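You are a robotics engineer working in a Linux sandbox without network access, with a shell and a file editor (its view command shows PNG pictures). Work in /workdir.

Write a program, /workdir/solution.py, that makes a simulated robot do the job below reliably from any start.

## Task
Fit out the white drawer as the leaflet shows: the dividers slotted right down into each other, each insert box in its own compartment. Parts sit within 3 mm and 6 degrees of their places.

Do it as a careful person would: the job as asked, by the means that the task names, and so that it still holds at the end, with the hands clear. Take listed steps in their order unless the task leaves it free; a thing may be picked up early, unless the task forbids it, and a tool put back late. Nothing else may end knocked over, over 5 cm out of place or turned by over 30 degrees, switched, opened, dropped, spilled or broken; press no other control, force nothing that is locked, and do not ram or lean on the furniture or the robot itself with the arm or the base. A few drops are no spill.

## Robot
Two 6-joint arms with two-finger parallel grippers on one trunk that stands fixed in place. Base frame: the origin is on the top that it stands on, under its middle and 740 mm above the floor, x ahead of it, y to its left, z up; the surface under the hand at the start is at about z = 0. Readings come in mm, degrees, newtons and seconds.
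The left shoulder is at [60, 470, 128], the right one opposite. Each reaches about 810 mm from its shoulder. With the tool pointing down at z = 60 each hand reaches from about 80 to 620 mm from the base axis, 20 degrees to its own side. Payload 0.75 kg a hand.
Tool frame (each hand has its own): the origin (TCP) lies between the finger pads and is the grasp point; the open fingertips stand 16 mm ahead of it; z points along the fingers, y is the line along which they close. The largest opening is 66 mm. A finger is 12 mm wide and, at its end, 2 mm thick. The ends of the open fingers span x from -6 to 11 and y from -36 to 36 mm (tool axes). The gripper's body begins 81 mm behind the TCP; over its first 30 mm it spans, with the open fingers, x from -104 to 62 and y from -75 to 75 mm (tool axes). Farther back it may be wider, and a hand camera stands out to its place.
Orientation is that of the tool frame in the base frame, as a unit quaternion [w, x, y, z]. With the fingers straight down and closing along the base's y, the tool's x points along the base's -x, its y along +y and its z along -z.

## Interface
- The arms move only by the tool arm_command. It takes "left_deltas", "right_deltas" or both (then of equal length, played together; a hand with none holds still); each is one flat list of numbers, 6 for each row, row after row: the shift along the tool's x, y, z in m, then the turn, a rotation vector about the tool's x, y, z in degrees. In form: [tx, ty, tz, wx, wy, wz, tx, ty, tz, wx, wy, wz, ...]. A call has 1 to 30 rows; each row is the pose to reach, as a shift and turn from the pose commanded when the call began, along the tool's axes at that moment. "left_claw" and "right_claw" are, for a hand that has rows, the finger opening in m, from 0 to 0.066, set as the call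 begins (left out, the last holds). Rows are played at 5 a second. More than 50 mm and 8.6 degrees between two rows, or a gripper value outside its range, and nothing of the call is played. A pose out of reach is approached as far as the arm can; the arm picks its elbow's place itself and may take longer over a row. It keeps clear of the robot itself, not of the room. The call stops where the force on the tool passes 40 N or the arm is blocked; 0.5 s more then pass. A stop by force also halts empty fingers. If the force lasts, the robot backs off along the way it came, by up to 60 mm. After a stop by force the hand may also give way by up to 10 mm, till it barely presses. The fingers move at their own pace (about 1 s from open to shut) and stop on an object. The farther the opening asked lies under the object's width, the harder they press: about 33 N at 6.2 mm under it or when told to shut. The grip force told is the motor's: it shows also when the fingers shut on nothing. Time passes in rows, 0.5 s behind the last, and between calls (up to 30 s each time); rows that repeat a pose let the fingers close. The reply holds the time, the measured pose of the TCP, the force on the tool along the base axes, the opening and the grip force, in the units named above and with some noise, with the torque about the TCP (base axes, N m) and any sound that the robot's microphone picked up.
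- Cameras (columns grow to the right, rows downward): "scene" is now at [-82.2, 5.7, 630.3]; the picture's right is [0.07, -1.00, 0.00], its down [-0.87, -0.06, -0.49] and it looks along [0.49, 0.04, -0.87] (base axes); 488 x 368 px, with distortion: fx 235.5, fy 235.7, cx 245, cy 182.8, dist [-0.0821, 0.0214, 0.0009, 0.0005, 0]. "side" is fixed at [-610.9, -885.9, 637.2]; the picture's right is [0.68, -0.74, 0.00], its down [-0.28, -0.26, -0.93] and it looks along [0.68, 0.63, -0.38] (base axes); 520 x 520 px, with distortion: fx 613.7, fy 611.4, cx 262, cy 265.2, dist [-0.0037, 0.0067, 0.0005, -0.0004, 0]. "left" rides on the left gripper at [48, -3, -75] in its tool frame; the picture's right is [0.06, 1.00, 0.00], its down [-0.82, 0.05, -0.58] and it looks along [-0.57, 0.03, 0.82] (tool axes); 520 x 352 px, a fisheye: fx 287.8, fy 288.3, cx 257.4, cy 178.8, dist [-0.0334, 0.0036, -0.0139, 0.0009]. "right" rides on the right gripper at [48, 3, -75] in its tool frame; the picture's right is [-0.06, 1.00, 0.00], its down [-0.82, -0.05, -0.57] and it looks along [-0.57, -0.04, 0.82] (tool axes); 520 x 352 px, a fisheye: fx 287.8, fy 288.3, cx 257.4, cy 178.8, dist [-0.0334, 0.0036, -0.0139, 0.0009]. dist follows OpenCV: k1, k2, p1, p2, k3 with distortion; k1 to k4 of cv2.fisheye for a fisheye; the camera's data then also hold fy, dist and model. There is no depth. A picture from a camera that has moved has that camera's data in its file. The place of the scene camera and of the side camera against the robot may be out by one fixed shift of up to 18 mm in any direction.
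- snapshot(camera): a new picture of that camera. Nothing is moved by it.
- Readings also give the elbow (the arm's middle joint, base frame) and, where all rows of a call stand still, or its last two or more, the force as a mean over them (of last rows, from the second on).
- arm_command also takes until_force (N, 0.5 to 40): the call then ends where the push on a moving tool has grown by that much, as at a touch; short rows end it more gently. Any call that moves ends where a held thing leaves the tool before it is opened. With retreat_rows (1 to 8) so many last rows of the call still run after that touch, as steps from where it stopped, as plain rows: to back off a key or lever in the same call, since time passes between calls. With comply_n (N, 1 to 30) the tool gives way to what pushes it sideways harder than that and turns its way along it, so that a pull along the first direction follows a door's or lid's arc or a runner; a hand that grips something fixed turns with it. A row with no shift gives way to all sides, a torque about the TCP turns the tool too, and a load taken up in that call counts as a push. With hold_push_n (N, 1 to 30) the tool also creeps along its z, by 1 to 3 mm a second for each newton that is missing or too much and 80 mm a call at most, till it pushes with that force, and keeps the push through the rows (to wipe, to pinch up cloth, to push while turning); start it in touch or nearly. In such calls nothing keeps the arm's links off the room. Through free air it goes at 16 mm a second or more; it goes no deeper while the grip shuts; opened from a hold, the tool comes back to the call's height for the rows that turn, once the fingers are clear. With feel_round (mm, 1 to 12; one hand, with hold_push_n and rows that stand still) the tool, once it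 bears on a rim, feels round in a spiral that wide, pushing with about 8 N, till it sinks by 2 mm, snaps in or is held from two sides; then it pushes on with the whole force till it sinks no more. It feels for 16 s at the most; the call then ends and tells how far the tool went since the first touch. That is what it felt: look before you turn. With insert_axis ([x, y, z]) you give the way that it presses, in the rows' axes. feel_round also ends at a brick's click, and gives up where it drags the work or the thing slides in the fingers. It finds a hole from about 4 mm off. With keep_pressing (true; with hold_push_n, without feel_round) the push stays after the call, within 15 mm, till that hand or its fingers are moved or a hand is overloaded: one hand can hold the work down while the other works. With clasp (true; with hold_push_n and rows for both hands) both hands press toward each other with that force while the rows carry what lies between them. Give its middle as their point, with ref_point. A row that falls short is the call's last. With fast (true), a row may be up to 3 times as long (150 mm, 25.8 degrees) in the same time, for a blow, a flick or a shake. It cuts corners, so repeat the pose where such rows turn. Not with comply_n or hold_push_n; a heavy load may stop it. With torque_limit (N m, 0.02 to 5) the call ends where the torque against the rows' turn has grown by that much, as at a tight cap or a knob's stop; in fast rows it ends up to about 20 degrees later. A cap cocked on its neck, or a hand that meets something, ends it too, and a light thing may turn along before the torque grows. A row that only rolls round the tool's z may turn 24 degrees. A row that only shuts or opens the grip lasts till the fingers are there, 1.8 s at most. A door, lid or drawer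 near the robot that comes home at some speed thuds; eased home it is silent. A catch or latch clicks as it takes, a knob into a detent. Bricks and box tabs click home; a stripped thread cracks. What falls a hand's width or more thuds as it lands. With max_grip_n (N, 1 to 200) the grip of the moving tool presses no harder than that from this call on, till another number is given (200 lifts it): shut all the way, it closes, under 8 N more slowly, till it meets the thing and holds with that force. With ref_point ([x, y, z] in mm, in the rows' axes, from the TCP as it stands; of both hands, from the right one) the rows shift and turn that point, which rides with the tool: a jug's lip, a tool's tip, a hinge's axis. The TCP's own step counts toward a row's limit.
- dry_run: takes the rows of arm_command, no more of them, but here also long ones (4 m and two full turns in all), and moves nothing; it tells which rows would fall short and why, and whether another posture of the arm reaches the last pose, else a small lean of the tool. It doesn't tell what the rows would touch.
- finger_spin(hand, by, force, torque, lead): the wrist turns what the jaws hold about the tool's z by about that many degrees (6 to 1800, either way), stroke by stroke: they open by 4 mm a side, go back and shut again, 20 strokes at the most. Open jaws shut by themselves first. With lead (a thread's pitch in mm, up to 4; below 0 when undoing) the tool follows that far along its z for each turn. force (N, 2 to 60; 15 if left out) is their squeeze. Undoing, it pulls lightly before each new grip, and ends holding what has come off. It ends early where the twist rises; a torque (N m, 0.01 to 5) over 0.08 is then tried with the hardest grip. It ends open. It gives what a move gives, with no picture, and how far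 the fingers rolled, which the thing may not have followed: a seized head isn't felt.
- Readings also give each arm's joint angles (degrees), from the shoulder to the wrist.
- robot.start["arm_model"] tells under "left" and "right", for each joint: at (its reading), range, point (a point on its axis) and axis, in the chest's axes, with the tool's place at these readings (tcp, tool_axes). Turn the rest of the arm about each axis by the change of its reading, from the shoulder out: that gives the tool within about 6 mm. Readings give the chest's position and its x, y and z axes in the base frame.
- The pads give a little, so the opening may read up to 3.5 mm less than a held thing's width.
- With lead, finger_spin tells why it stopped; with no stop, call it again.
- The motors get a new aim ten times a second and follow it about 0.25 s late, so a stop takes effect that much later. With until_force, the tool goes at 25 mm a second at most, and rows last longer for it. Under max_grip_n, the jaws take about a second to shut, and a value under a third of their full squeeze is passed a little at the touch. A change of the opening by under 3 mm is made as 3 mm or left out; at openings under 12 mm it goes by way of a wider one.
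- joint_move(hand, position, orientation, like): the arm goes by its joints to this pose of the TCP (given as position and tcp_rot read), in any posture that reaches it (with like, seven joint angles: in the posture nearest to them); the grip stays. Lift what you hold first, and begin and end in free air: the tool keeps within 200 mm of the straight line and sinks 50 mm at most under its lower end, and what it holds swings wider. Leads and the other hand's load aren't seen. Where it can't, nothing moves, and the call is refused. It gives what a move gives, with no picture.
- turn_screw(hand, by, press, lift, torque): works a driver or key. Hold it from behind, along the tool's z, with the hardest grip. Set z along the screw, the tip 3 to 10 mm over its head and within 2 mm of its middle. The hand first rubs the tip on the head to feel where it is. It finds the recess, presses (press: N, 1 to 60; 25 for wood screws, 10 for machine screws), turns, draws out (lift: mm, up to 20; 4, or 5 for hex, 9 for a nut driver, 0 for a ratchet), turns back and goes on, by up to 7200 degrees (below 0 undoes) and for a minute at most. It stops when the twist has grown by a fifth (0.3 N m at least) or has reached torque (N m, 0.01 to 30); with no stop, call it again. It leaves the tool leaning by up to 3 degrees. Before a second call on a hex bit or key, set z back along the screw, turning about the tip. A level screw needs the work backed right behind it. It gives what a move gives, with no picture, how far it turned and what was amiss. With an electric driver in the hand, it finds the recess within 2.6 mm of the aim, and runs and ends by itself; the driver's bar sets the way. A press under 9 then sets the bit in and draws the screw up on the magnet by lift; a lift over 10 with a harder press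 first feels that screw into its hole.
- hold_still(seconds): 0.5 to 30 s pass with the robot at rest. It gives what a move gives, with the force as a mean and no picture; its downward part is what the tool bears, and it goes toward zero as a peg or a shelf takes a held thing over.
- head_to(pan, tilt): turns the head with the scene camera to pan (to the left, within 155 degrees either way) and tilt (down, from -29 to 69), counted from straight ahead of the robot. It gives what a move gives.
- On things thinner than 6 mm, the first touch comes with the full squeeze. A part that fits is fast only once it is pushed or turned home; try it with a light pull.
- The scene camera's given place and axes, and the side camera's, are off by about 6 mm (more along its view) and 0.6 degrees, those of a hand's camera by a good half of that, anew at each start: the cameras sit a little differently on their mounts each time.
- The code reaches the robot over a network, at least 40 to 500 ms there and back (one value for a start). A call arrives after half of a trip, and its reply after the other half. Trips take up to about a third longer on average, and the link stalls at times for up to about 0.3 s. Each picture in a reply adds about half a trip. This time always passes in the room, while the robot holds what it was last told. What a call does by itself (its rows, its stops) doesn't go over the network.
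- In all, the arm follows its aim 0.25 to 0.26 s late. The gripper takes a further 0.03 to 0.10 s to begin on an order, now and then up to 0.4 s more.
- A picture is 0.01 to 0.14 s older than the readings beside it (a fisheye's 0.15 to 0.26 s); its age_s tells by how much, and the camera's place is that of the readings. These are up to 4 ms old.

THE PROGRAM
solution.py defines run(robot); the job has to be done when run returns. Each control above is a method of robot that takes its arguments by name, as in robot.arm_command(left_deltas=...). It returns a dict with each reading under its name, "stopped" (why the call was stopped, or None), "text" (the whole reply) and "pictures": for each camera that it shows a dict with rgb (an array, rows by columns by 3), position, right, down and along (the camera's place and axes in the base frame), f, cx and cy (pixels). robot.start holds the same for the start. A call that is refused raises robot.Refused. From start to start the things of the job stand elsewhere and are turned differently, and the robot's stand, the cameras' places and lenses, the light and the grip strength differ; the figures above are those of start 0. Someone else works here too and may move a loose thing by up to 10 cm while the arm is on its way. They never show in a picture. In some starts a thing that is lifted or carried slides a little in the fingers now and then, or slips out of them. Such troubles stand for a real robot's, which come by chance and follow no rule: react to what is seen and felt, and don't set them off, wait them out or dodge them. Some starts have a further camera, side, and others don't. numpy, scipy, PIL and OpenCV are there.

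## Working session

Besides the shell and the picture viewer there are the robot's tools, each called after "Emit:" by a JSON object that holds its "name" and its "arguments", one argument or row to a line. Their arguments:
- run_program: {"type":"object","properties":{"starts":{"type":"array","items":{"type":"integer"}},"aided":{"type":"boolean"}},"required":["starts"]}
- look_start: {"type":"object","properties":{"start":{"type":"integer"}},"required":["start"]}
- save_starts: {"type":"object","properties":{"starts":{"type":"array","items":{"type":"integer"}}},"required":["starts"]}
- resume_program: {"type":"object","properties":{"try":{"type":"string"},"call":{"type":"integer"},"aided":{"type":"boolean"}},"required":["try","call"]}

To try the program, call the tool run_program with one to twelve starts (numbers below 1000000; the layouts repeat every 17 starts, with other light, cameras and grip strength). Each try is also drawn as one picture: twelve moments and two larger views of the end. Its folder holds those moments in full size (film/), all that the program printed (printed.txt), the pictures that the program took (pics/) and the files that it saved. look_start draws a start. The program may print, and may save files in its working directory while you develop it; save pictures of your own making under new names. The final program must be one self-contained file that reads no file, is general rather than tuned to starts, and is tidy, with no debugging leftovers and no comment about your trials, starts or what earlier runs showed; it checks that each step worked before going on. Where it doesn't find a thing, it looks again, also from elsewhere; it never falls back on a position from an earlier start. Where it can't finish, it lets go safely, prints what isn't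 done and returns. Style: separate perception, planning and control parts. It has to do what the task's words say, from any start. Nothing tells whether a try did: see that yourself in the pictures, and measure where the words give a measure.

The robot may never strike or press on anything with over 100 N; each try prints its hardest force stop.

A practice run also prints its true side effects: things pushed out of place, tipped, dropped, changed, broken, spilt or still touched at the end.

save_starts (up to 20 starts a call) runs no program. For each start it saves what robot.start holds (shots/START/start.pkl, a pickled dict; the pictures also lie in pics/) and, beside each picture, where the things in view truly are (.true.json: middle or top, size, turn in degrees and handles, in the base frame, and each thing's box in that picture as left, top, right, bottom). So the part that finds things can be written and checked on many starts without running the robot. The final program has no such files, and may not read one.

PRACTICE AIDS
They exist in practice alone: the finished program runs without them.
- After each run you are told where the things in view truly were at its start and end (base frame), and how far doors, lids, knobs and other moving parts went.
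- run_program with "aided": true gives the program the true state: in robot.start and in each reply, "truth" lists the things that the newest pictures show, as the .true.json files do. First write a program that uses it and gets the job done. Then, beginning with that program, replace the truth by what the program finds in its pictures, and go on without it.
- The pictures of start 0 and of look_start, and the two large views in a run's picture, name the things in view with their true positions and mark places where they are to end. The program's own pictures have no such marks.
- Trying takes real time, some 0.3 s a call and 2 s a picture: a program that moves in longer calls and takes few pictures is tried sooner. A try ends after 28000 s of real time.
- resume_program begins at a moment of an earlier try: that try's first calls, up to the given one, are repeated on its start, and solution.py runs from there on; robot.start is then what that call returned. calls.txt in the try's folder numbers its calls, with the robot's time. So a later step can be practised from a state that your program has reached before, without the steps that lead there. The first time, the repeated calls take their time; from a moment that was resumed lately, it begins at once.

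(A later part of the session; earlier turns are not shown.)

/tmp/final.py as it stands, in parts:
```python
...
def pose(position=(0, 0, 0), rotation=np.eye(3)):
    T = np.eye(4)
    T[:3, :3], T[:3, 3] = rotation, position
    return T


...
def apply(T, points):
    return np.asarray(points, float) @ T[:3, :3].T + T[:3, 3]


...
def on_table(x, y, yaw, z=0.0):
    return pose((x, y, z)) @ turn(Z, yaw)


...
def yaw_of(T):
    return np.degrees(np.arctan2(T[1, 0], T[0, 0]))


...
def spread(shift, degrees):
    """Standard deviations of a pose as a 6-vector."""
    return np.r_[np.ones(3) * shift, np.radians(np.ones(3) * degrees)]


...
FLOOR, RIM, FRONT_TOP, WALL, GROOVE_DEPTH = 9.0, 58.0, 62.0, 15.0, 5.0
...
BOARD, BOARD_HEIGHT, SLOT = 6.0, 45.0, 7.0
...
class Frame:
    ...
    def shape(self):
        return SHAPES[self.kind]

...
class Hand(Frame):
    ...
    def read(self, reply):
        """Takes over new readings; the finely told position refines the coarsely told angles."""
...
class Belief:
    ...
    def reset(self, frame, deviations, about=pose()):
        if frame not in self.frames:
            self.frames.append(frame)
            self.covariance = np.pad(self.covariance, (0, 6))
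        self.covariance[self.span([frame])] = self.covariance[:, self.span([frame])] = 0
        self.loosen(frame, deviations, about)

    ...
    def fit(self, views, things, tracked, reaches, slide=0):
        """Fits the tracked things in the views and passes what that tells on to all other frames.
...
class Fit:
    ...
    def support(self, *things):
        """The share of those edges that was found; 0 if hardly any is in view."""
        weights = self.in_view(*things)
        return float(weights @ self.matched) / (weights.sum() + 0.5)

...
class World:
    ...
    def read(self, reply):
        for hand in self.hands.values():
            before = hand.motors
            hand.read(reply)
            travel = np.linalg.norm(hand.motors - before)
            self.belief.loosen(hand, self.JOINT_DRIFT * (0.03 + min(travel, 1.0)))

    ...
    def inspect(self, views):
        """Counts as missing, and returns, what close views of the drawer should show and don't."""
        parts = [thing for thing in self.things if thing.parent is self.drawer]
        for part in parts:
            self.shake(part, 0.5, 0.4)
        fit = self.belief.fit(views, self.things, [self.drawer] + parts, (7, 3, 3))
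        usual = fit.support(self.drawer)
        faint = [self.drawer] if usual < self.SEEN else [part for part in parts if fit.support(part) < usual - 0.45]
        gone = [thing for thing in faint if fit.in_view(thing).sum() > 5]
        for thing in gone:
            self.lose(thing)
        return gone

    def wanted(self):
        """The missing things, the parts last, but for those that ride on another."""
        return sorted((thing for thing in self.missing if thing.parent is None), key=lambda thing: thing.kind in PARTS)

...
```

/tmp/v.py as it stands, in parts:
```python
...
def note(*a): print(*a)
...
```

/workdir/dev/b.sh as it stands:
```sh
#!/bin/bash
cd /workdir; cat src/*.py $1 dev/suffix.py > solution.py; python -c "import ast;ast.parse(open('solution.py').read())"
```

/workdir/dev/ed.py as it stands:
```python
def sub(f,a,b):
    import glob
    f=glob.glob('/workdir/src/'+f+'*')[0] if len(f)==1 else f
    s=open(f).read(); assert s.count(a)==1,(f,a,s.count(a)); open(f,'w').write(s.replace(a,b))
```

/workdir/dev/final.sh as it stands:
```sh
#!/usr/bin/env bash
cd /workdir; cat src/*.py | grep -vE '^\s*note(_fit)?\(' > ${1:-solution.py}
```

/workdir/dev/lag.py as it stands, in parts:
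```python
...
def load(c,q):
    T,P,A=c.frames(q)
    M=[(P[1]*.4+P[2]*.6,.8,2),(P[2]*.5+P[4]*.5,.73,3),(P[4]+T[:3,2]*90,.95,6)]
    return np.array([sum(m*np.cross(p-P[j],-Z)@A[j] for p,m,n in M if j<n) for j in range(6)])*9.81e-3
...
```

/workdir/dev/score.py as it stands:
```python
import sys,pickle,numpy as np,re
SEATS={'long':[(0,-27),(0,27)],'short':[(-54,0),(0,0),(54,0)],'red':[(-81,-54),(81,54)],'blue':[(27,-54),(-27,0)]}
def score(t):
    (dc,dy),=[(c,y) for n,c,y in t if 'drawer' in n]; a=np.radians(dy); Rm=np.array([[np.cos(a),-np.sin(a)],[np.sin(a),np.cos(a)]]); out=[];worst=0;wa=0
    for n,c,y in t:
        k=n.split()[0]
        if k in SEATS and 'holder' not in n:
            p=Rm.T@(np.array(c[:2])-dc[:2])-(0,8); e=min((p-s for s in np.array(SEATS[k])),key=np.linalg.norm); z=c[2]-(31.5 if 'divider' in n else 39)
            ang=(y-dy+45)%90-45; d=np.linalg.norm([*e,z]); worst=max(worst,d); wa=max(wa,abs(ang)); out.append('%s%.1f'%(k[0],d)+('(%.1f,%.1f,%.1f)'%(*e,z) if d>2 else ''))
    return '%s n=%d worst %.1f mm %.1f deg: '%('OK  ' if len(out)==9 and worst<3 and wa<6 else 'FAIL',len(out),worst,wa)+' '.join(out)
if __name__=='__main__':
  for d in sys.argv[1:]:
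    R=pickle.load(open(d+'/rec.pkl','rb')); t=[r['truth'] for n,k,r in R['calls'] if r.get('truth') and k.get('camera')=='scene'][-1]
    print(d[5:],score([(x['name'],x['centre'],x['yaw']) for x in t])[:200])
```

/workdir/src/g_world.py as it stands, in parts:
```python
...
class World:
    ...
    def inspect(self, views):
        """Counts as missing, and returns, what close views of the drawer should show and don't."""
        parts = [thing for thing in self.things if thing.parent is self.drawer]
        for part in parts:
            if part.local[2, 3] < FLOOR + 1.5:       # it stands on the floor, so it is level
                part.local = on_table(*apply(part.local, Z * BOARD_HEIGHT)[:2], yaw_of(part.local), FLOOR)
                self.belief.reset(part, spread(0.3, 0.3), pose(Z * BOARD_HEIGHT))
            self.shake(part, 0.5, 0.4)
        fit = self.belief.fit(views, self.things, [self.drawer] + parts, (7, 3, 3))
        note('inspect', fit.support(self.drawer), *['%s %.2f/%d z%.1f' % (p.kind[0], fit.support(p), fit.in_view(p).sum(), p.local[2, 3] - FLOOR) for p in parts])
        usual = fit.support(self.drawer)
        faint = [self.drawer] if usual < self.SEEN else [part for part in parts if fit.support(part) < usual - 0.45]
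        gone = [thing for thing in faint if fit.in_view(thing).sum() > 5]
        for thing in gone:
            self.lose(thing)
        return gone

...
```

```bash
cd /workdir && cat dev/b2.py; python - <<'E'
import pickle,sys; sys.path.insert(0,'dev')
from score import score
R=pickle.load(open('runs/029_start279/rec.pkl','rb'))
for i,(n,k,r) in enumerate(R['calls']):
    if i>314 and r.get('truth') and k.get('camera')=='scene':
        print(i+1,score([(x['name'],x['centre'],x['yaw']) for x in r['truth'] if 'drawer' in x['name'] or 'red' in x['name']]))
E
grep -E 'LOOK|HARDLY|NOTSEEN' runs/029_start279/log.txt | sed -n '/^\[3[12]/p' | cut -c1-170; python dev/b2.py runs/029_start279 108 120
```

```text
import pickle,sys,numpy as np
np.set_printoptions(suppress=True,precision=1,linewidth=250)
def W(fr,i): return fr[i]['local'] if fr[i]['parent'] is None else W(fr,fr[i]['parent'])@fr[i]['local']
SE=[('red',(-81,-54)),('red',(81,54)),('blue',(27,-54)),('blue',(-27,0))]
d=sys.argv[1]; R=pickle.load(open(d+'/rec.pkl','rb'))['rec']
for n,r in enumerate(R):
    if n<int(sys.argv[2]) or n>int(sys.argv[3]): continue
    fr=r['after']; D=[i for i,f in enumerate(fr) if f['kind']=='drawer']
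    if not D: continue
    s='%d %s %s'%(n,[p[1] for p in r['pics']][-1],fr[r['focus']]['kind'][:4] if r['focus'] is not None else '-')
    for k,seat in SE:
        t=' '*32
        for i,f in enumerate(fr):
            if f['kind']==k:
                T=np.linalg.inv(W(fr,D[0]))@W(fr,i); m=(T@[0,0,30,1])[:3]-[*seat,39]
                if np.linalg.norm(m)<12: t=' %s%5.1f%5.1f%5.1f y%5.1f t%4.1f    '%('*' if f['parent']!=D[0] else ' ',*m,(np.degrees(np.arctan2(T[1,0],T[0,0]))+45)%90-45,np.degrees(np.arccos(T[2,2])))
        s+='|'+t[:31]
    tr=r['truth'] or []
    print(s)
326 FAIL n=2 worst 2.6 mm 1.0 deg: r2.6(-0.3,2.6,0.0) r1.1
332 FAIL n=2 worst 2.6 mm 1.0 deg: r2.6(-0.3,2.6,0.0) r1.1
387 FAIL n=2 worst 1.1 mm 1.0 deg: r0.6 r1.1
[31 84s] LOOK 5 red sup 0.97 all 0.95 blur 1.2; r[-0.  -0.4 -0.5 -0.1 -0.2  0.1] f [-0.1 -0.2  0.   0.   0.  -0.1]
[310 811s] LOOK 109 red sup 0.93 all 0.95 blur 2.1; l[ 0.2 -0.4  0.1  0.1  0.1  0.1] r[ 0. -0.  0.  0.  0.  0.] f [ 0.  0.  0.  0. -0. -0.]
[313 814s] LOOK 110 red sup 0.96 all 0.95 blur 0.4; l[-0.1  0.1  0.  -0.  -0.  -0. ] r[ 0.  0. -0. -0.  0.  0.] f [ 0. -0.  0.  0. -0. -0.]
[318 822s] LOOK 111 red sup 0.97 all 0.91 blur 1.5; l[ 0.1 -0.2  0.1 -0.1 -0.1 -0. ] r[ 0. -0. -0.  0. -0. -0.] f [ 0.7 -0.4  0.1  1.5  0.2  1.1]
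[321 830s] LOOK 112 drawer sup 0.96 all 0.97 blur 4.3; r[ 0.1 -1.3  0.4  0.2 -0.3 -0. ] f [ 0.3 -0.1 -0.   0.   0.  -0.1]
[324 840s] LOOK 113 drawer sup 0.87 all 0.90 blur 8.9; l[ 0.4  1.8  0.9 -0.1 -0.3 -0. ] f [-0.1 -0.1  0.  -0.   0.   0.1]
[328 853s] LOOK 114 drawer sup 0.99 all 0.97 blur 8.9; l[ 0.3 -0.8 -0.8  0.5 -0.1  0.2] f [-0.   0.1  0.   0.   0.  -0.1]
108 307 red|                               |    0.9 -0.0 -0.5 y  0.7 t 0.6 |                               |                               
109 310 red| *  2.0  0.5  8.6 y  0.1 t 0.3 |    0.9 -0.0 -0.5 y  0.6 t 0.6 |                               |                               
110 313 red| *  0.6  0.8  8.5 y -0.2 t 0.4 |    0.9 -0.0 -0.5 y  0.6 t 0.6 |                               |                               
111 318 red|   -0.3  1.7  0.1 y  1.0 t 1.5 |    0.9 -0.0 -0.4 y  0.6 t 0.6 |                               |                               
112 321 draw|   -0.3  1.7  0.0 y  1.2 t 1.3 |    0.9  0.6 -0.6 y  0.6 t 0.7 |                               |                               
113 324 draw|   -0.8  2.9 -0.5 y  1.7 t 0.6 |    0.6  1.1 -0.5 y  0.8 t 0.6 |                               |                               
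114 328 draw|   -0.9  3.2 -0.7 y  1.9 t 0.4 |    0.6  0.8 -0.5 y  0.8 t 0.2 |                               |                               
115 326 -|   -0.9  3.2 -0.7 y  1.9 t 0.4 |    0.6  0.8 -0.5 y  0.8 t 0.2 |                               |                               
116 334 draw|   -0.5  2.4 -0.1 y  2.2 t 0.5 |    0.4 -0.1 -0.3 y  0.9 t 1.1 |                               |                               
117 332 -|   -0.5  2.4 -0.1 y  2.2 t 0.5 |    0.4 -0.1 -0.3 y  0.9 t 1.1 |                               |                               
118 336 draw|   -0.6  2.2  0.0 y  1.9 t 0.7 |    0.4 -0.1 -0.4 y  0.7 t 1.4 |                               |                               
119 332 -|   -0.6  2.2  0.0 y  1.9 t 0.7 |    0.4 -0.1 -0.4 y  0.7 t 1.4 |                               |                               
120 339 draw|   -0.6  2.2  0.0 y  1.9 t 0.6 |    0.9  0.3 -0.7 y  0.9 t 1.2 |                               |                               
```

```bash
cd /workdir && python - <<'E'
exec(open('dev/ed.py').read())
sub('g','''            if part.local[2, 3] < FLOOR + 1.5:       # it stands on the floor, so it is level
                part.local = on_table(*apply(part.local, Z * BOARD_HEIGHT)[:2], yaw_of(part.local), FLOOR)
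                self.belief.reset(part, spread(0.3, 0.3), pose(Z * BOARD_HEIGHT))
''','')
sub('g','''        usual = fit.support(self.drawer)
''','''        for part in parts:
            self._level(part)
        usual = fit.support(self.drawer)
''')
sub('g','''    def wanted(self):''','''    def _level(self, part):
        """A part that is down on the drawer's floor stands straight under its top, which is what the views show."""
        top = Z * part.shape.extent[1, 2]
        if part.local[2, 3] < FLOOR + 1.5:
            part.local = on_table(*apply(part.local, top)[:2], yaw_of(part.local), FLOOR)
            self.belief.reset(part, spread(0.3, 0.3), pose(top))

    def wanted(self):''')
E
dev/b.sh; bash dev/final.sh /tmp/final.py; python - <<'E'
import ast
s=open('/tmp/final.py').read(); ast.parse(s); print(len(s.split('\n')),[ (i+1,len(l)) for i,l in enumerate(s.split('\n')) if len(l)>120], 'note(' in s, '_D6' in s)
E
python -m pyflakes /tmp/final.py 2>&1 | head
```

```text
2327 [] False False
python3.13: No module named pyflakes
```

Emit:
{"name": "run_program", "arguments": {
  "starts": [281,282,283,284,285,286,287,288,289,290],
  "aided": true
}}

```text
start 281: the program ran to its end; ended at 723 s after 393 calls; force stops 0; side effects: none; picture: runs/030_start281/film.png
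truly, at the start (base frame, mm): white drawer middle [293.0, 87.0, 31.0], turned -89.0 degrees; long divider middle [215.0, 356.0, 29.0], turned -110.0 degrees; long divider middle [271.0, 336.0, 29.0], turned -110.0 degrees; short divider middle [180.0, -231.0, 29.0], turned -64.0 degrees; short divider middle [225.0, -209.0, 29.0], turned -64.0 degrees; short divider middle [270.0, -187.0, 29.0], turned -64.0 degrees; red insert box middle [530.0, 378.0, 30.0], turned 3.0 degrees; red insert box middle [391.0, -143.0, 30.0], turned 63.0 degrees; blue insert box middle [470.0, -259.0, 30.0], turned -135.0 degrees; blue insert box middle [381.0, 289.0, 30.0], turned -82.0 degrees; short slotted holder middle [243.0, 346.0, 11.0], turned -110.0 degrees; wide slotted holder middle [225.0, -209.0, 11.0], turned -64.0 degrees; leaflet middle [599.0, 50.0, 133.0], turned -90.0 degrees
truly, at the end (base frame, mm): white drawer middle [293.0, 87.0, 31.0], turned -89.0 degrees; long divider middle [329.0, 88.0, 32.0], turned -89.0 degrees; long divider middle [275.0, 86.0, 32.0], turned -89.0 degrees; short divider middle [303.0, 33.0, 32.0], turned -177.0 degrees; short divider middle [302.0, 86.0, 32.0], turned -178.0 degrees; short divider middle [301.0, 141.0, 32.0], turned -178.0 degrees; red insert box middle [245.0, 165.0, 39.0], turned 1.0 degrees; red insert box middle [357.0, 8.0, 39.0], turned 92.0 degrees; blue insert box middle [249.0, 59.0, 39.0], turned -178.0 degrees; blue insert box middle [302.0, 114.0, 39.0], turned -179.0 degrees; short slotted holder middle [243.0, 346.0, 11.0], turned -110.0 degrees; wide slotted holder middle [224.0, -210.0, 11.0], turned -64.0 degrees
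Trouble: the short divider is not seen where it should be
The drawer is fitted out.

start 282: the program ran to its end; ended at 678 s after 385 calls; force stops 0; side effects: none; picture: runs/030_start282/film.png
truly, at the start (base frame, mm): white drawer middle [289.0, -54.0, 31.0], turned -89.0 degrees; long divider middle [174.0, 260.0, 29.0], turned -92.0 degrees; long divider middle [234.0, 258.0, 29.0], turned -92.0 degrees; short divider middle [131.0, -315.0, 29.0], turned -67.0 degrees; short divider middle [177.0, -296.0, 29.0], turned -67.0 degrees; short divider middle [223.0, -276.0, 29.0], turned -67.0 degrees; red insert box middle [317.0, 272.0, 30.0], turned -93.0 degrees; red insert box middle [349.0, -309.0, 30.0], turned -91.0 degrees; blue insert box middle [381.0, -441.0, 30.0], turned 36.0 degrees; blue insert box middle [328.0, 166.0, 30.0], turned 118.0 degrees; leaflet middle [521.0, -102.0, 133.0], turned -90.0 degrees; wide slotted holder middle [177.0, -296.0, 11.0], turned -67.0 degrees; short slotted holder middle [204.0, 259.0, 11.0], turned -92.0 degrees
truly, at the end (base frame, mm): white drawer middle [288.0, -52.0, 31.0], turned -89.0 degrees; long divider middle [323.0, -51.0, 32.0], turned -89.0 degrees; long divider middle [269.0, -52.0, 32.0], turned -89.0 degrees; short divider middle [297.0, -105.0, 32.0], turned -178.0 degrees; short divider middle [296.0, -52.0, 32.0], turned -179.0 degrees; short divider middle [294.0, 2.0, 32.0], turned -178.0 degrees; red insert box middle [240.0, 27.0, 39.0], turned -89.0 degrees; red insert box middle [352.0, -133.0, 39.0], turned 0.0 degrees; blue insert box middle [243.0, -79.0, 39.0], turned 1.0 degrees; blue insert box middle [295.0, -25.0, 39.0], turned 92.0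 degrees; wide slotted holder middle [177.0, -296.0, 11.0], turned -67.0 degrees; short slotted holder middle [204.0, 259.0, 11.0], turned -92.0 degrees; leaflet middle [521.0, -102.0, 133.0], turned -90.0 degrees
The drawer is fitted out.

start 283: the program ran to its end; ended at 637 s after 398 calls; force stops 0; side effects: none; picture: runs/030_start283/film.png
truly, at the start (base frame, mm): white drawer middle [368.0, 46.0, 31.0], turned -93.0 degrees; long divider middle [176.0, 332.0, 29.0], turned -106.0 degrees; long divider middle [233.0, 316.0, 29.0], turned -106.0 degrees; short divider middle [203.0, -201.0, 29.0], turned -84.0 degrees; short divider middle [252.0, -196.0, 29.0], turned -84.0 degrees; short divider middle [302.0, -191.0, 29.0], turned -84.0 degrees; red insert box middle [446.0, 369.0, 30.0], turned -51.0 degrees; red insert box middle [428.0, -144.0, 30.0], turned -111.0 degrees; blue insert box middle [500.0, -247.0, 30.0], turned -47.0 degrees; blue insert box middle [409.0, 295.0, 30.0], turned -87.0 degrees; wide slotted holder middle [252.0, -196.0, 11.0], turned -84.0 degrees; short slotted holder middle [204.0, 324.0, 11.0], turned -106.0 degrees; leaflet middle [599.0, 50.0, 133.0], turned -90.0 degrees
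truly, at the end (base frame, mm): white drawer middle [368.0, 46.0, 31.0], turned -93.0 degrees; long divider middle [349.0, 47.0, 32.0], turned -93.0 degrees; long divider middle [403.0, 44.0, 32.0], turned -93.0 degrees; short divider middle [379.0, 99.0, 32.0], turned 177.0 degrees; short divider middle [373.0, -8.0, 32.0], turned 177.0 degrees; short divider middle [376.0, 46.0, 32.0], turned 177.0 degrees; red insert box middle [327.0, 130.0, 39.0], turned -91.0 degrees; red insert box middle [425.0, -38.0, 39.0], turned -93.0 degrees; blue insert box middle [322.0, 23.0, 39.0], turned -93.0 degrees; blue insert box middle [379.0, 73.0, 39.0], turned 178.0 degrees; short slotted holder middle [203.0, 325.0, 11.0], turned -106.0 degrees; wide slotted holder middle [252.0, -196.0, 11.0], turned -84.0 degrees
The drawer is fitted out.

start 284: the program ran to its end; ended at 585 s after 353 calls; force stops 0; side effects: none; picture: runs/030_start284/film.png
truly, at the start (base frame, mm): white drawer middle [292.0, 22.0, 31.0], turned 93.0 degrees; long divider middle [225.0, 291.0, 29.0], turned -69.0 degrees; long divider middle [281.0, 312.0, 29.0], turned -69.0 degrees; short divider middle [181.0, -282.0, 29.0], turned -102.0 degrees; short divider middle [230.0, -292.0, 29.0], turned -102.0 degrees; short divider middle [279.0, -302.0, 29.0], turned -102.0 degrees; red insert box middle [393.0, 329.0, 30.0], turned 108.0 degrees; red insert box middle [355.0, -223.0, 30.0], turned 26.0 degrees; blue insert box middle [488.0, -337.0, 30.0], turned -87.0 degrees; blue insert box middle [407.0, 200.0, 30.0], turned -64.0 degrees; short slotted holder middle [253.0, 302.0, 11.0], turned -69.0 degrees; wide slotted holder middle [230.0, -292.0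, 11.0], turned -102.0 degrees; leaflet middle [556.0, -8.0, 133.0], turned -91.0 degrees
truly, at the end (base frame, mm): white drawer middle [292.0, 22.0, 31.0], turned 93.0 degrees; long divider middle [258.0, 21.0, 32.0], turned -87.0 degrees; long divider middle [312.0, 23.0, 32.0], turned -87.0 degrees; short divider middle [282.0, 76.0, 32.0], turned -177.0 degrees; short divider middle [284.0, 22.0, 32.0], turned -177.0 degrees; short divider middle [287.0, -32.0, 32.0], turned -177.0 degrees; red insert box middle [227.0, 99.0, 39.0], turned 3.0 degrees; red insert box middle [342.0, -55.0, 39.0], turned 4.0 degrees; blue insert box middle [286.0, -6.0, 39.0], turned 3.0 degrees; blue insert box middle [336.0, 52.0, 39.0], turned 4.0 degrees; short slotted holder middle [253.0, 302.0, 11.0], turned -69.0 degrees; wide slotted holder middle [229.0, -292.0, 11.0], turned -102.0 degrees
The drawer is fitted out.

start 285: the program ran to its end; ended at 673 s after 373 calls; force stops 0; side effects: none; picture: runs/030_start285/film.png
truly, at the start (base frame, mm): white drawer middle [292.0, -50.0, 31.0], turned -90.0 degrees; long divider middle [178.0, 249.0, 29.0], turned -91.0 degrees; long divider middle [238.0, 248.0, 29.0], turned -91.0 degrees; short divider middle [138.0, -255.0, 29.0], turned -108.0 degrees; short divider middle [186.0, -271.0, 29.0], turned -108.0 degrees; short divider middle [234.0, -286.0, 29.0], turned -108.0 degrees; red insert box middle [322.0, 292.0, 30.0], turned 21.0 degrees; red insert box middle [439.0, -137.0, 30.0], turned -113.0 degrees; blue insert box middle [446.0, -392.0, 30.0], turned -88.0 degrees; blue insert box middle [399.0, 167.0, 30.0], turned -64.0 degrees; short slotted holder middle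 [208.0, 248.0, 11.0], turned -91.0 degrees; wide slotted holder middle [186.0, -271.0, 11.0], turned -108.0 degrees; leaflet middle [604.0, -91.0, 133.0], turned -89.0 degrees
truly, at the end (base frame, mm): white drawer middle [292.0, -50.0, 31.0], turned -90.0 degrees; long divider middle [327.0, -49.0, 32.0], turned -90.0 degrees; long divider middle [273.0, -49.0, 32.0], turned -90.0 degrees; short divider middle [300.0, -103.0, 32.0], turned -179.0 degrees; short divider middle [300.0, -49.0, 32.0], turned -180.0 degrees; short divider middle [300.0, 5.0, 32.0], turned -180.0 degrees; red insert box middle [246.0, 30.0, 39.0], turned 90.0 degrees; red insert box middle [354.0, -131.0, 39.0], turned 0.0 degrees; blue insert box middle [245.0, -78.0, 39.0], turned -89.0 degrees; blue insert box middle [299.0, -23.0, 39.0], turned -90.0 degrees; wide slotted holder middle [186.0, -271.0, 11.0], turned -108.0 degrees; short slotted holder middle [208.0, 248.0, 11.0], turned -90.0 degrees
The drawer is fitted out.

start 286: the program ran to its end; ended at 715 s after 377 calls; force stops 0; side effects: none; picture: runs/030_start286/film.png
truly, at the start (base frame, mm): white drawer middle [260.0, -48.0, 31.0], turned -88.0 degrees; long divider middle [160.0, 263.0, 29.0], turned -115.0 degrees; long divider middle [214.0, 237.0, 29.0], turned -115.0 degrees; short divider middle [184.0, -284.0, 29.0], turned -83.0 degrees; short divider middle [234.0, -278.0, 29.0], turned -83.0 degrees; short divider middle [283.0, -272.0, 29.0], turned -83.0 degrees; red insert box middle [310.0, 227.0, 30.0], turned 1.0 degrees; red insert box middle [373.0, -237.0, 30.0], turned 114.0 degrees; blue insert box middle [449.0, -342.0, 30.0], turned 160.0 degrees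; blue insert box middle [366.0, 153.0, 30.0], turned 66.0 degrees; wide slotted holder middle [234.0, -278.0, 11.0], turned -83.0 degrees; leaflet middle [533.0, -71.0, 133.0], turned -94.0 degrees; short slotted holder middle [187.0, 250.0, 11.0], turned -115.0 degrees
truly, at the end (base frame, mm): white drawer middle [319.0, -29.0, 31.0], turned -86.0 degrees; long divider middle [353.0, -26.0, 32.0], turned -87.0 degrees; long divider middle [300.0, -30.0, 32.0], turned -86.0 degrees; short divider middle [323.0, 26.0, 32.0], turned -176.0 degrees; short divider middle [327.0, -28.0, 32.0], turned -176.0 degrees; short divider middle [330.0, -82.0, 32.0], turned -176.0 degrees; red insert box middle [269.0, 49.0, 39.0], turned 94.0 degrees; red insert box middle [385.0, -106.0, 39.0], turned -178.0 degrees; blue insert box middle [275.0, -58.0, 39.0], turned -175.0 degrees; blue insert box middle [326.0, 0.0, 39.0], turned 3.0 degrees; wide slotted holder middle [232.0, -279.0, 11.0], turned -84.0 degrees; short slotted holder middle [185.0, 251.0, 11.0], turned -115.0 degrees
Trouble: the drawer is not seen where it should be
The drawer is fitted out.

start 287: the program ran to its end; ended at 751 s after 388 calls; force stops 0; side effects: none; picture: runs/030_start287/film.png
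truly, at the start (base frame, mm): white drawer middle [330.0, -37.0, 31.0], turned 88.0 degrees; long divider middle [201.0, 257.0, 29.0], turned -72.0 degrees; long divider middle [258.0, 276.0, 29.0], turned -72.0 degrees; short divider middle [89.0, -269.0, 29.0], turned -96.0 degrees; short divider middle [138.0, -274.0, 29.0], turned -96.0 degrees; short divider middle [188.0, -279.0, 29.0], turned -96.0 degrees; red insert box middle [481.0, 274.0, 30.0], turned -86.0 degrees; red insert box middle [350.0, -227.0, 30.0], turned -86.0 degrees; blue insert box middle [430.0, -266.0, 30.0], turned 82.0 degrees; blue insert box middle [344.0, 138.0, 30.0], turned -76.0 degrees; leaflet middle [549.0, 0.0, 133.0], turned -90.0 degrees; short slotted holder middle [229.0, 267.0, 11.0], turned -72.0 degrees; wide slotted holder middle [138.0, -274.0, 11.0], turned -96.0 degrees
truly, at the end (base frame, mm): white drawer middle [253.0, -26.0, 31.0], turned 88.0 degrees; long divider middle [218.0, -24.0, 32.0], turned -92.0 degrees; long divider middle [272.0, -26.0, 32.0], turned -92.0 degrees; short divider middle [243.0, -79.0, 32.0], turned 178.0 degrees; short divider middle [247.0, 29.0, 32.0], turned 179.0 degrees; short divider middle [245.0, -25.0, 32.0], turned 178.0 degrees; red insert box middle [194.0, 57.0, 39.0], turned -91.0 degrees; red insert box middle [297.0, -108.0, 39.0], turned -92.0 degrees; blue insert box middle [244.0, -51.0, 39.0], turned 179.0 degrees; blue insert box middle [300.0, 0.0, 39.0], turned -2.0 degrees; short slotted holder middle [229.0, 266.0, 11.0], turned -72.0 degrees; wide slotted holder middle [139.0, -274.0, 11.0], turned -96.0 degrees
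Trouble: the drawer is not seen where it should be
The drawer is fitted out.

start 288: the program ran to its end; ended at 774 s after 387 calls; force stops 0; side effects: none; picture: runs/030_start288/film.png
truly, at the start (base frame, mm): white drawer middle [257.0, 4.0, 31.0], turned 4.0 degrees; long divider middle [187.0, 225.0, 29.0], turned -56.0 degrees; long divider middle [237.0, 259.0, 29.0], turned -56.0 degrees; short divider middle [151.0, -232.0, 29.0], turned -108.0 degrees; short divider middle [198.0, -247.0, 29.0], turned -108.0 degrees; short divider middle [246.0, -262.0, 29.0], turned -108.0 degrees; red insert box middle [352.0, 271.0, 30.0], turned 164.0 degrees; red insert box middle [337.0, -277.0, 30.0], turned 29.0 degrees; blue insert box middle [385.0, -361.0, 30.0], turned 89.0 degrees; blue insert box middle [376.0, 181.0, 30.0], turned 131.0 degrees; wide slotted holder middle [198.0, -247.0, 11.0], turned -108.0 degrees; short slotted holder middle [212.0, 242.0, 11.0], turned -56.0 degrees; leaflet middle [551.0, -69.0, 133.0], turned -89.0 degrees
truly, at the end (base frame, mm): white drawer middle [257.0, 4.0, 31.0], turned 4.0 degrees; long divider middle [256.0, 40.0, 32.0], turned 4.0 degrees; long divider middle [259.0, -14.0, 32.0], turned 4.0 degrees; short divider middle [312.0, 17.0, 32.0], turned -86.0 degrees; short divider middle [258.0, 13.0, 32.0], turned -86.0 degrees; short divider middle [204.0, 10.0, 32.0], turned -86.0 degrees; red insert box middle [335.0, 72.0, 39.0], turned 94.0 degrees; red insert box middle [179.0, -45.0, 39.0], turned 94.0 degrees; blue insert box middle [287.0, -41.0, 39.0], turned -177.0 degrees; blue insert box middle [231.0, 10.0, 39.0], turned 95.0 degrees; wide slotted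 holder middle [198.0, -247.0, 11.0], turned -108.0 degrees; short slotted holder middle [212.0, 242.0, 11.0], turned -56.0 degrees
Trouble: the red insert box is not seen where it should be
The drawer is fitted out.

start 289: the program ran to its end; ended at 690 s after 397 calls; force stops 0; side effects: none; picture: runs/030_start289/film.png
truly, at the start (base frame, mm): white drawer middle [232.0, 21.0, 31.0], turned -96.0 degrees; long divider middle [242.0, 324.0, 29.0], turned -66.0 degrees; long divider middle [296.0, 348.0, 29.0], turned -66.0 degrees; short divider middle [154.0, -259.0, 29.0], turned -75.0 degrees; short divider middle [202.0, -246.0, 29.0], turned -75.0 degrees; short divider middle [251.0, -233.0, 29.0], turned -75.0 degrees; red insert box middle [451.0, 290.0, 30.0], turned 143.0 degrees; red insert box middle [340.0, -191.0, 30.0], turned -115.0 degrees; blue insert box middle [516.0, -387.0, 30.0], turned 123.0 degrees; blue insert box middle [394.0, 210.0, 30.0], turned 0.0 degrees; wide slotted holder middle [202.0, -246.0, 11.0], turned -75.0 degrees; leaflet middle [549.0, 0.0, 133.0], turned -90.0 degrees; short slotted holder middle [269.0, 336.0, 11.0], turned -66.0 degrees
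truly, at the end (base frame, mm): white drawer middle [198.0, 72.0, 31.0], turned -95.0 degrees; long divider middle [233.0, 68.0, 32.0], turned -96.0 degrees; long divider middle [179.0, 74.0, 32.0], turned -96.0 degrees; short divider middle [206.0, 71.0, 32.0], turned 175.0 degrees; short divider middle [201.0, 17.0, 32.0], turned 175.0 degrees; short divider middle [212.0, 124.0, 32.0], turned -5.0 degrees; red insert box middle [161.0, 156.0, 39.0], turned 175.0 degrees; red insert box middle [251.0, -13.0, 39.0], turned -95.0 degrees; blue insert box middle [150.0, 51.0, 39.0], turned 84.0 degrees; blue insert box middle [208.0, 98.0, 39.0], turned -95.0 degrees; short slotted holder middle [269.0, 336.0, 11.0], turned -66.0 degrees; wide slotted holder middle [202.0, -246.0, 11.0], turned -75.0 degrees
Trouble: the drawer is not seen where it should be
The drawer is fitted out.

start 290: the program ran to its end; ended at 636 s after 398 calls; force stops 0; side effects: none; picture: runs/030_start290/film.png
truly, at the start (base frame, mm): white drawer middle [291.0, -99.0, 31.0], turned -95.0 degrees; long divider middle [201.0, 162.0, 29.0], turned -58.0 degrees; long divider middle [252.0, 194.0, 29.0], turned -58.0 degrees; short divider middle [177.0, -350.0, 29.0], turned -84.0 degrees; short divider middle [227.0, -345.0, 29.0], turned -84.0 degrees; short divider middle [276.0, -339.0, 29.0], turned -84.0 degrees; red insert box middle [403.0, 313.0, 30.0], turned 133.0 degrees; red insert box middle [377.0, -285.0, 30.0], turned 49.0 degrees; blue insert box middle [488.0, -373.0, 30.0], turned 137.0 degrees; blue insert box middle [409.0, 98.0, 30.0], turned -176.0 degrees; short slotted holder middle [227.0, 178.0, 11.0], turned -58.0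 degrees; leaflet middle [598.0, -94.0, 133.0], turned -91.0 degrees; wide slotted holder middle [227.0, -345.0, 11.0], turned -84.0 degrees
truly, at the end (base frame, mm): white drawer middle [291.0, -99.0, 31.0], turned -95.0 degrees; long divider middle [273.0, -97.0, 32.0], turned -95.0 degrees; long divider middle [326.0, -102.0, 32.0], turned -95.0 degrees; short divider middle [295.0, -153.0, 32.0], turned 175.0 degrees; short divider middle [300.0, -99.0, 32.0], turned 175.0 degrees; short divider middle [305.0, -45.0, 32.0], turned 175.0 degrees; red insert box middle [254.0, -13.0, 39.0], turned 174.0 degrees; red insert box middle [346.0, -186.0, 39.0], turned 84.0 degrees; blue insert box middle [243.0, -121.0, 39.0], turned 85.0 degrees; blue insert box middle [301.0, -74.0, 39.0], turned 175.0 degrees; wide slotted holder middle [227.0, -345.0, 11.0], turned -84.0 degrees; short slotted holder middle [228.0, 179.0, 11.0], turned -59.0 degrees
Trouble: stopped in row 5 (left hand): the held thing left the tool; the commanded pose is now the measured one
The drawer is fitted out.
```

```bash
cd /workdir && bash dev/final.sh && cp solution.py old/solution_030.py && rm -rf old/src_030 && cp -r src old/src_030; python dev/score.py runs/030_*; grep -E 'TROUBLE|! ' runs/030_*/log.txt | cut -c10-170; python dev/sum.py runs/030_start281 runs/030_start288 | grep -E '##|TROUBLE' | cut -c1-500
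```

```text
030_start281 OK   n=9 worst 2.3 mm 2.0 deg: l1.2 l1.3 s1.2 s1.6 s1.1 r2.3(2.2,-0.6,0.0) r1.1 b1.5 b1.5
030_start282 OK   n=9 worst 1.3 mm 1.0 deg: l0.6 l0.6 s1.0 s0.5 s1.2 r1.3 r1.2 b1.0 b0.5
030_start283 OK   n=9 worst 2.1 mm 2.0 deg: l0.5 l0.5 s0.7 s0.6 s0.7 r1.0 r0.7 b2.1(-1.6,1.3,0.0) b1.7
030_start284 OK   n=9 worst 1.5 mm 1.0 deg: l1.4 l1.1 s1.1 s0.7 s0.6 r1.3 r1.5 b0.8 b0.8
030_start285 OK   n=9 worst 1.4 mm 1.0 deg: l1.1 l1.1 s1.1 s1.1 s1.1 r1.0 r0.0 b1.4 b1.0
030_start286 OK   n=9 worst 1.8 mm 2.0 deg: l1.2 l0.6 s0.8 s0.7 s1.0 r1.6 r1.6 b1.1 b1.8
030_start287 OK   n=9 worst 1.7 mm 1.0 deg: l0.9 l0.8 s0.9 s0.9 s0.9 r0.2 r1.0 b1.7 b0.6
030_start288 OK   n=9 worst 2.6 mm 1.0 deg: l1.9 l1.3 s2.2(1.8,1.1,0.5) s1.9 s2.3(1.5,1.7,0.5) r1.6 r2.6(-0.2,2.6,0.0) b1.0 b1.5
030_start289 OK   n=9 worst 2.0 mm 1.0 deg: l1.1 l0.6 s0.6 s0.8 s1.8 r1.9 r2.0(-0.9,-1.8,0.0) b1.9 b0.4
030_start290 OK   n=9 worst 2.2 mm 1.0 deg: l1.1 l0.5 s1.0 s1.3 s1.7 r2.2(-1.4,1.6,0.0) r1.0 b0.9 b1.2
start281/log.txt:[154 289s] TROUBLE the short divider is not seen where it should be
start282/log.txt:[277 492s] ! adjust 2.13 52.00
start286/log.txt:[21 53s] TROUBLE the drawer is not seen where it should be
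start287/log.txt:[21 59s] TROUBLE the drawer is not seen where it should be
start287/log.txt:[290 566s] ! adjust 2.69 52.00
start288/log.txt:[250 490s] TROUBLE the red insert box is not seen where it should be
start288/log.txt:[257 511s] ! found red [299.1 315.5  31. ] 73.50 1.86
start289/log.txt:[24 60s] TROUBLE the drawer is not seen where it should be
start290/log.txt:[259 406s] TROUBLE stopped in row 5 (left hand): the held thing left the tool; the commanded pose is now the measured one
start290/log.txt:[267 424s] ! found red [407.  314.1  31.2] 40.59 2.28
## runs/030_start281
[142 264s] short L s52 l20:aa <N47 .30/.79 .30/.79 .28/.78> <N48 .44/.89 .45/.89 .45/.89> {154 TROUBLE the short divider is not seen where it should be}
## runs/030_start288
[244 477s] red L s0 l0: <N81 .00/.36 .01/.36 .12/.45> <N82 .01/.76 .01/.75 .11/.78> {250 TROUBLE the red insert box is not seen where it should be} {257 ! found red [299.1 315.5  31. ] 73.50 1.86}
```

```bash
cd /workdir && python - <<'E'
import ast,re,builtins
s=open('solution.py').read(); t=ast.parse(s)
print(len(s.split('\n')),'lines; long:',[i+1 for i,l in enumerate(s.split('\n')) if len(l)>120])
print('leftovers:',re.findall(r'note\b|_D6|open\(|pickle|imwrite|truth|TODO|debug',s))
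defs=[n.name for n in ast.walk(t) if isinstance(n,(ast.FunctionDef,ast.ClassDef))]+[x.id for n in t.body if isinstance(n,ast.Assign) for tg in n.targets for x in ast.walk(tg) if isinstance(x,ast.Name)]
print('unused:',[d for d in defs if len(re.findall(r'\b'+d+r'\b',s))<2])
print([l.strip() for l in s.split('\n') if 'print(' in l])
E
```

```text
2327 lines; long: []
leftovers: []
unused: []
['print("Trouble:", trouble)', 'print("The drawer is fitted out.")', 'print("Not done: the drawer or the leaflet\'s plan was not found.")', 'print("Not done:", ", ".join(f"{len(seats)} x {title_of(kind)}" for kind, _, seats in work_left(world)))']
```

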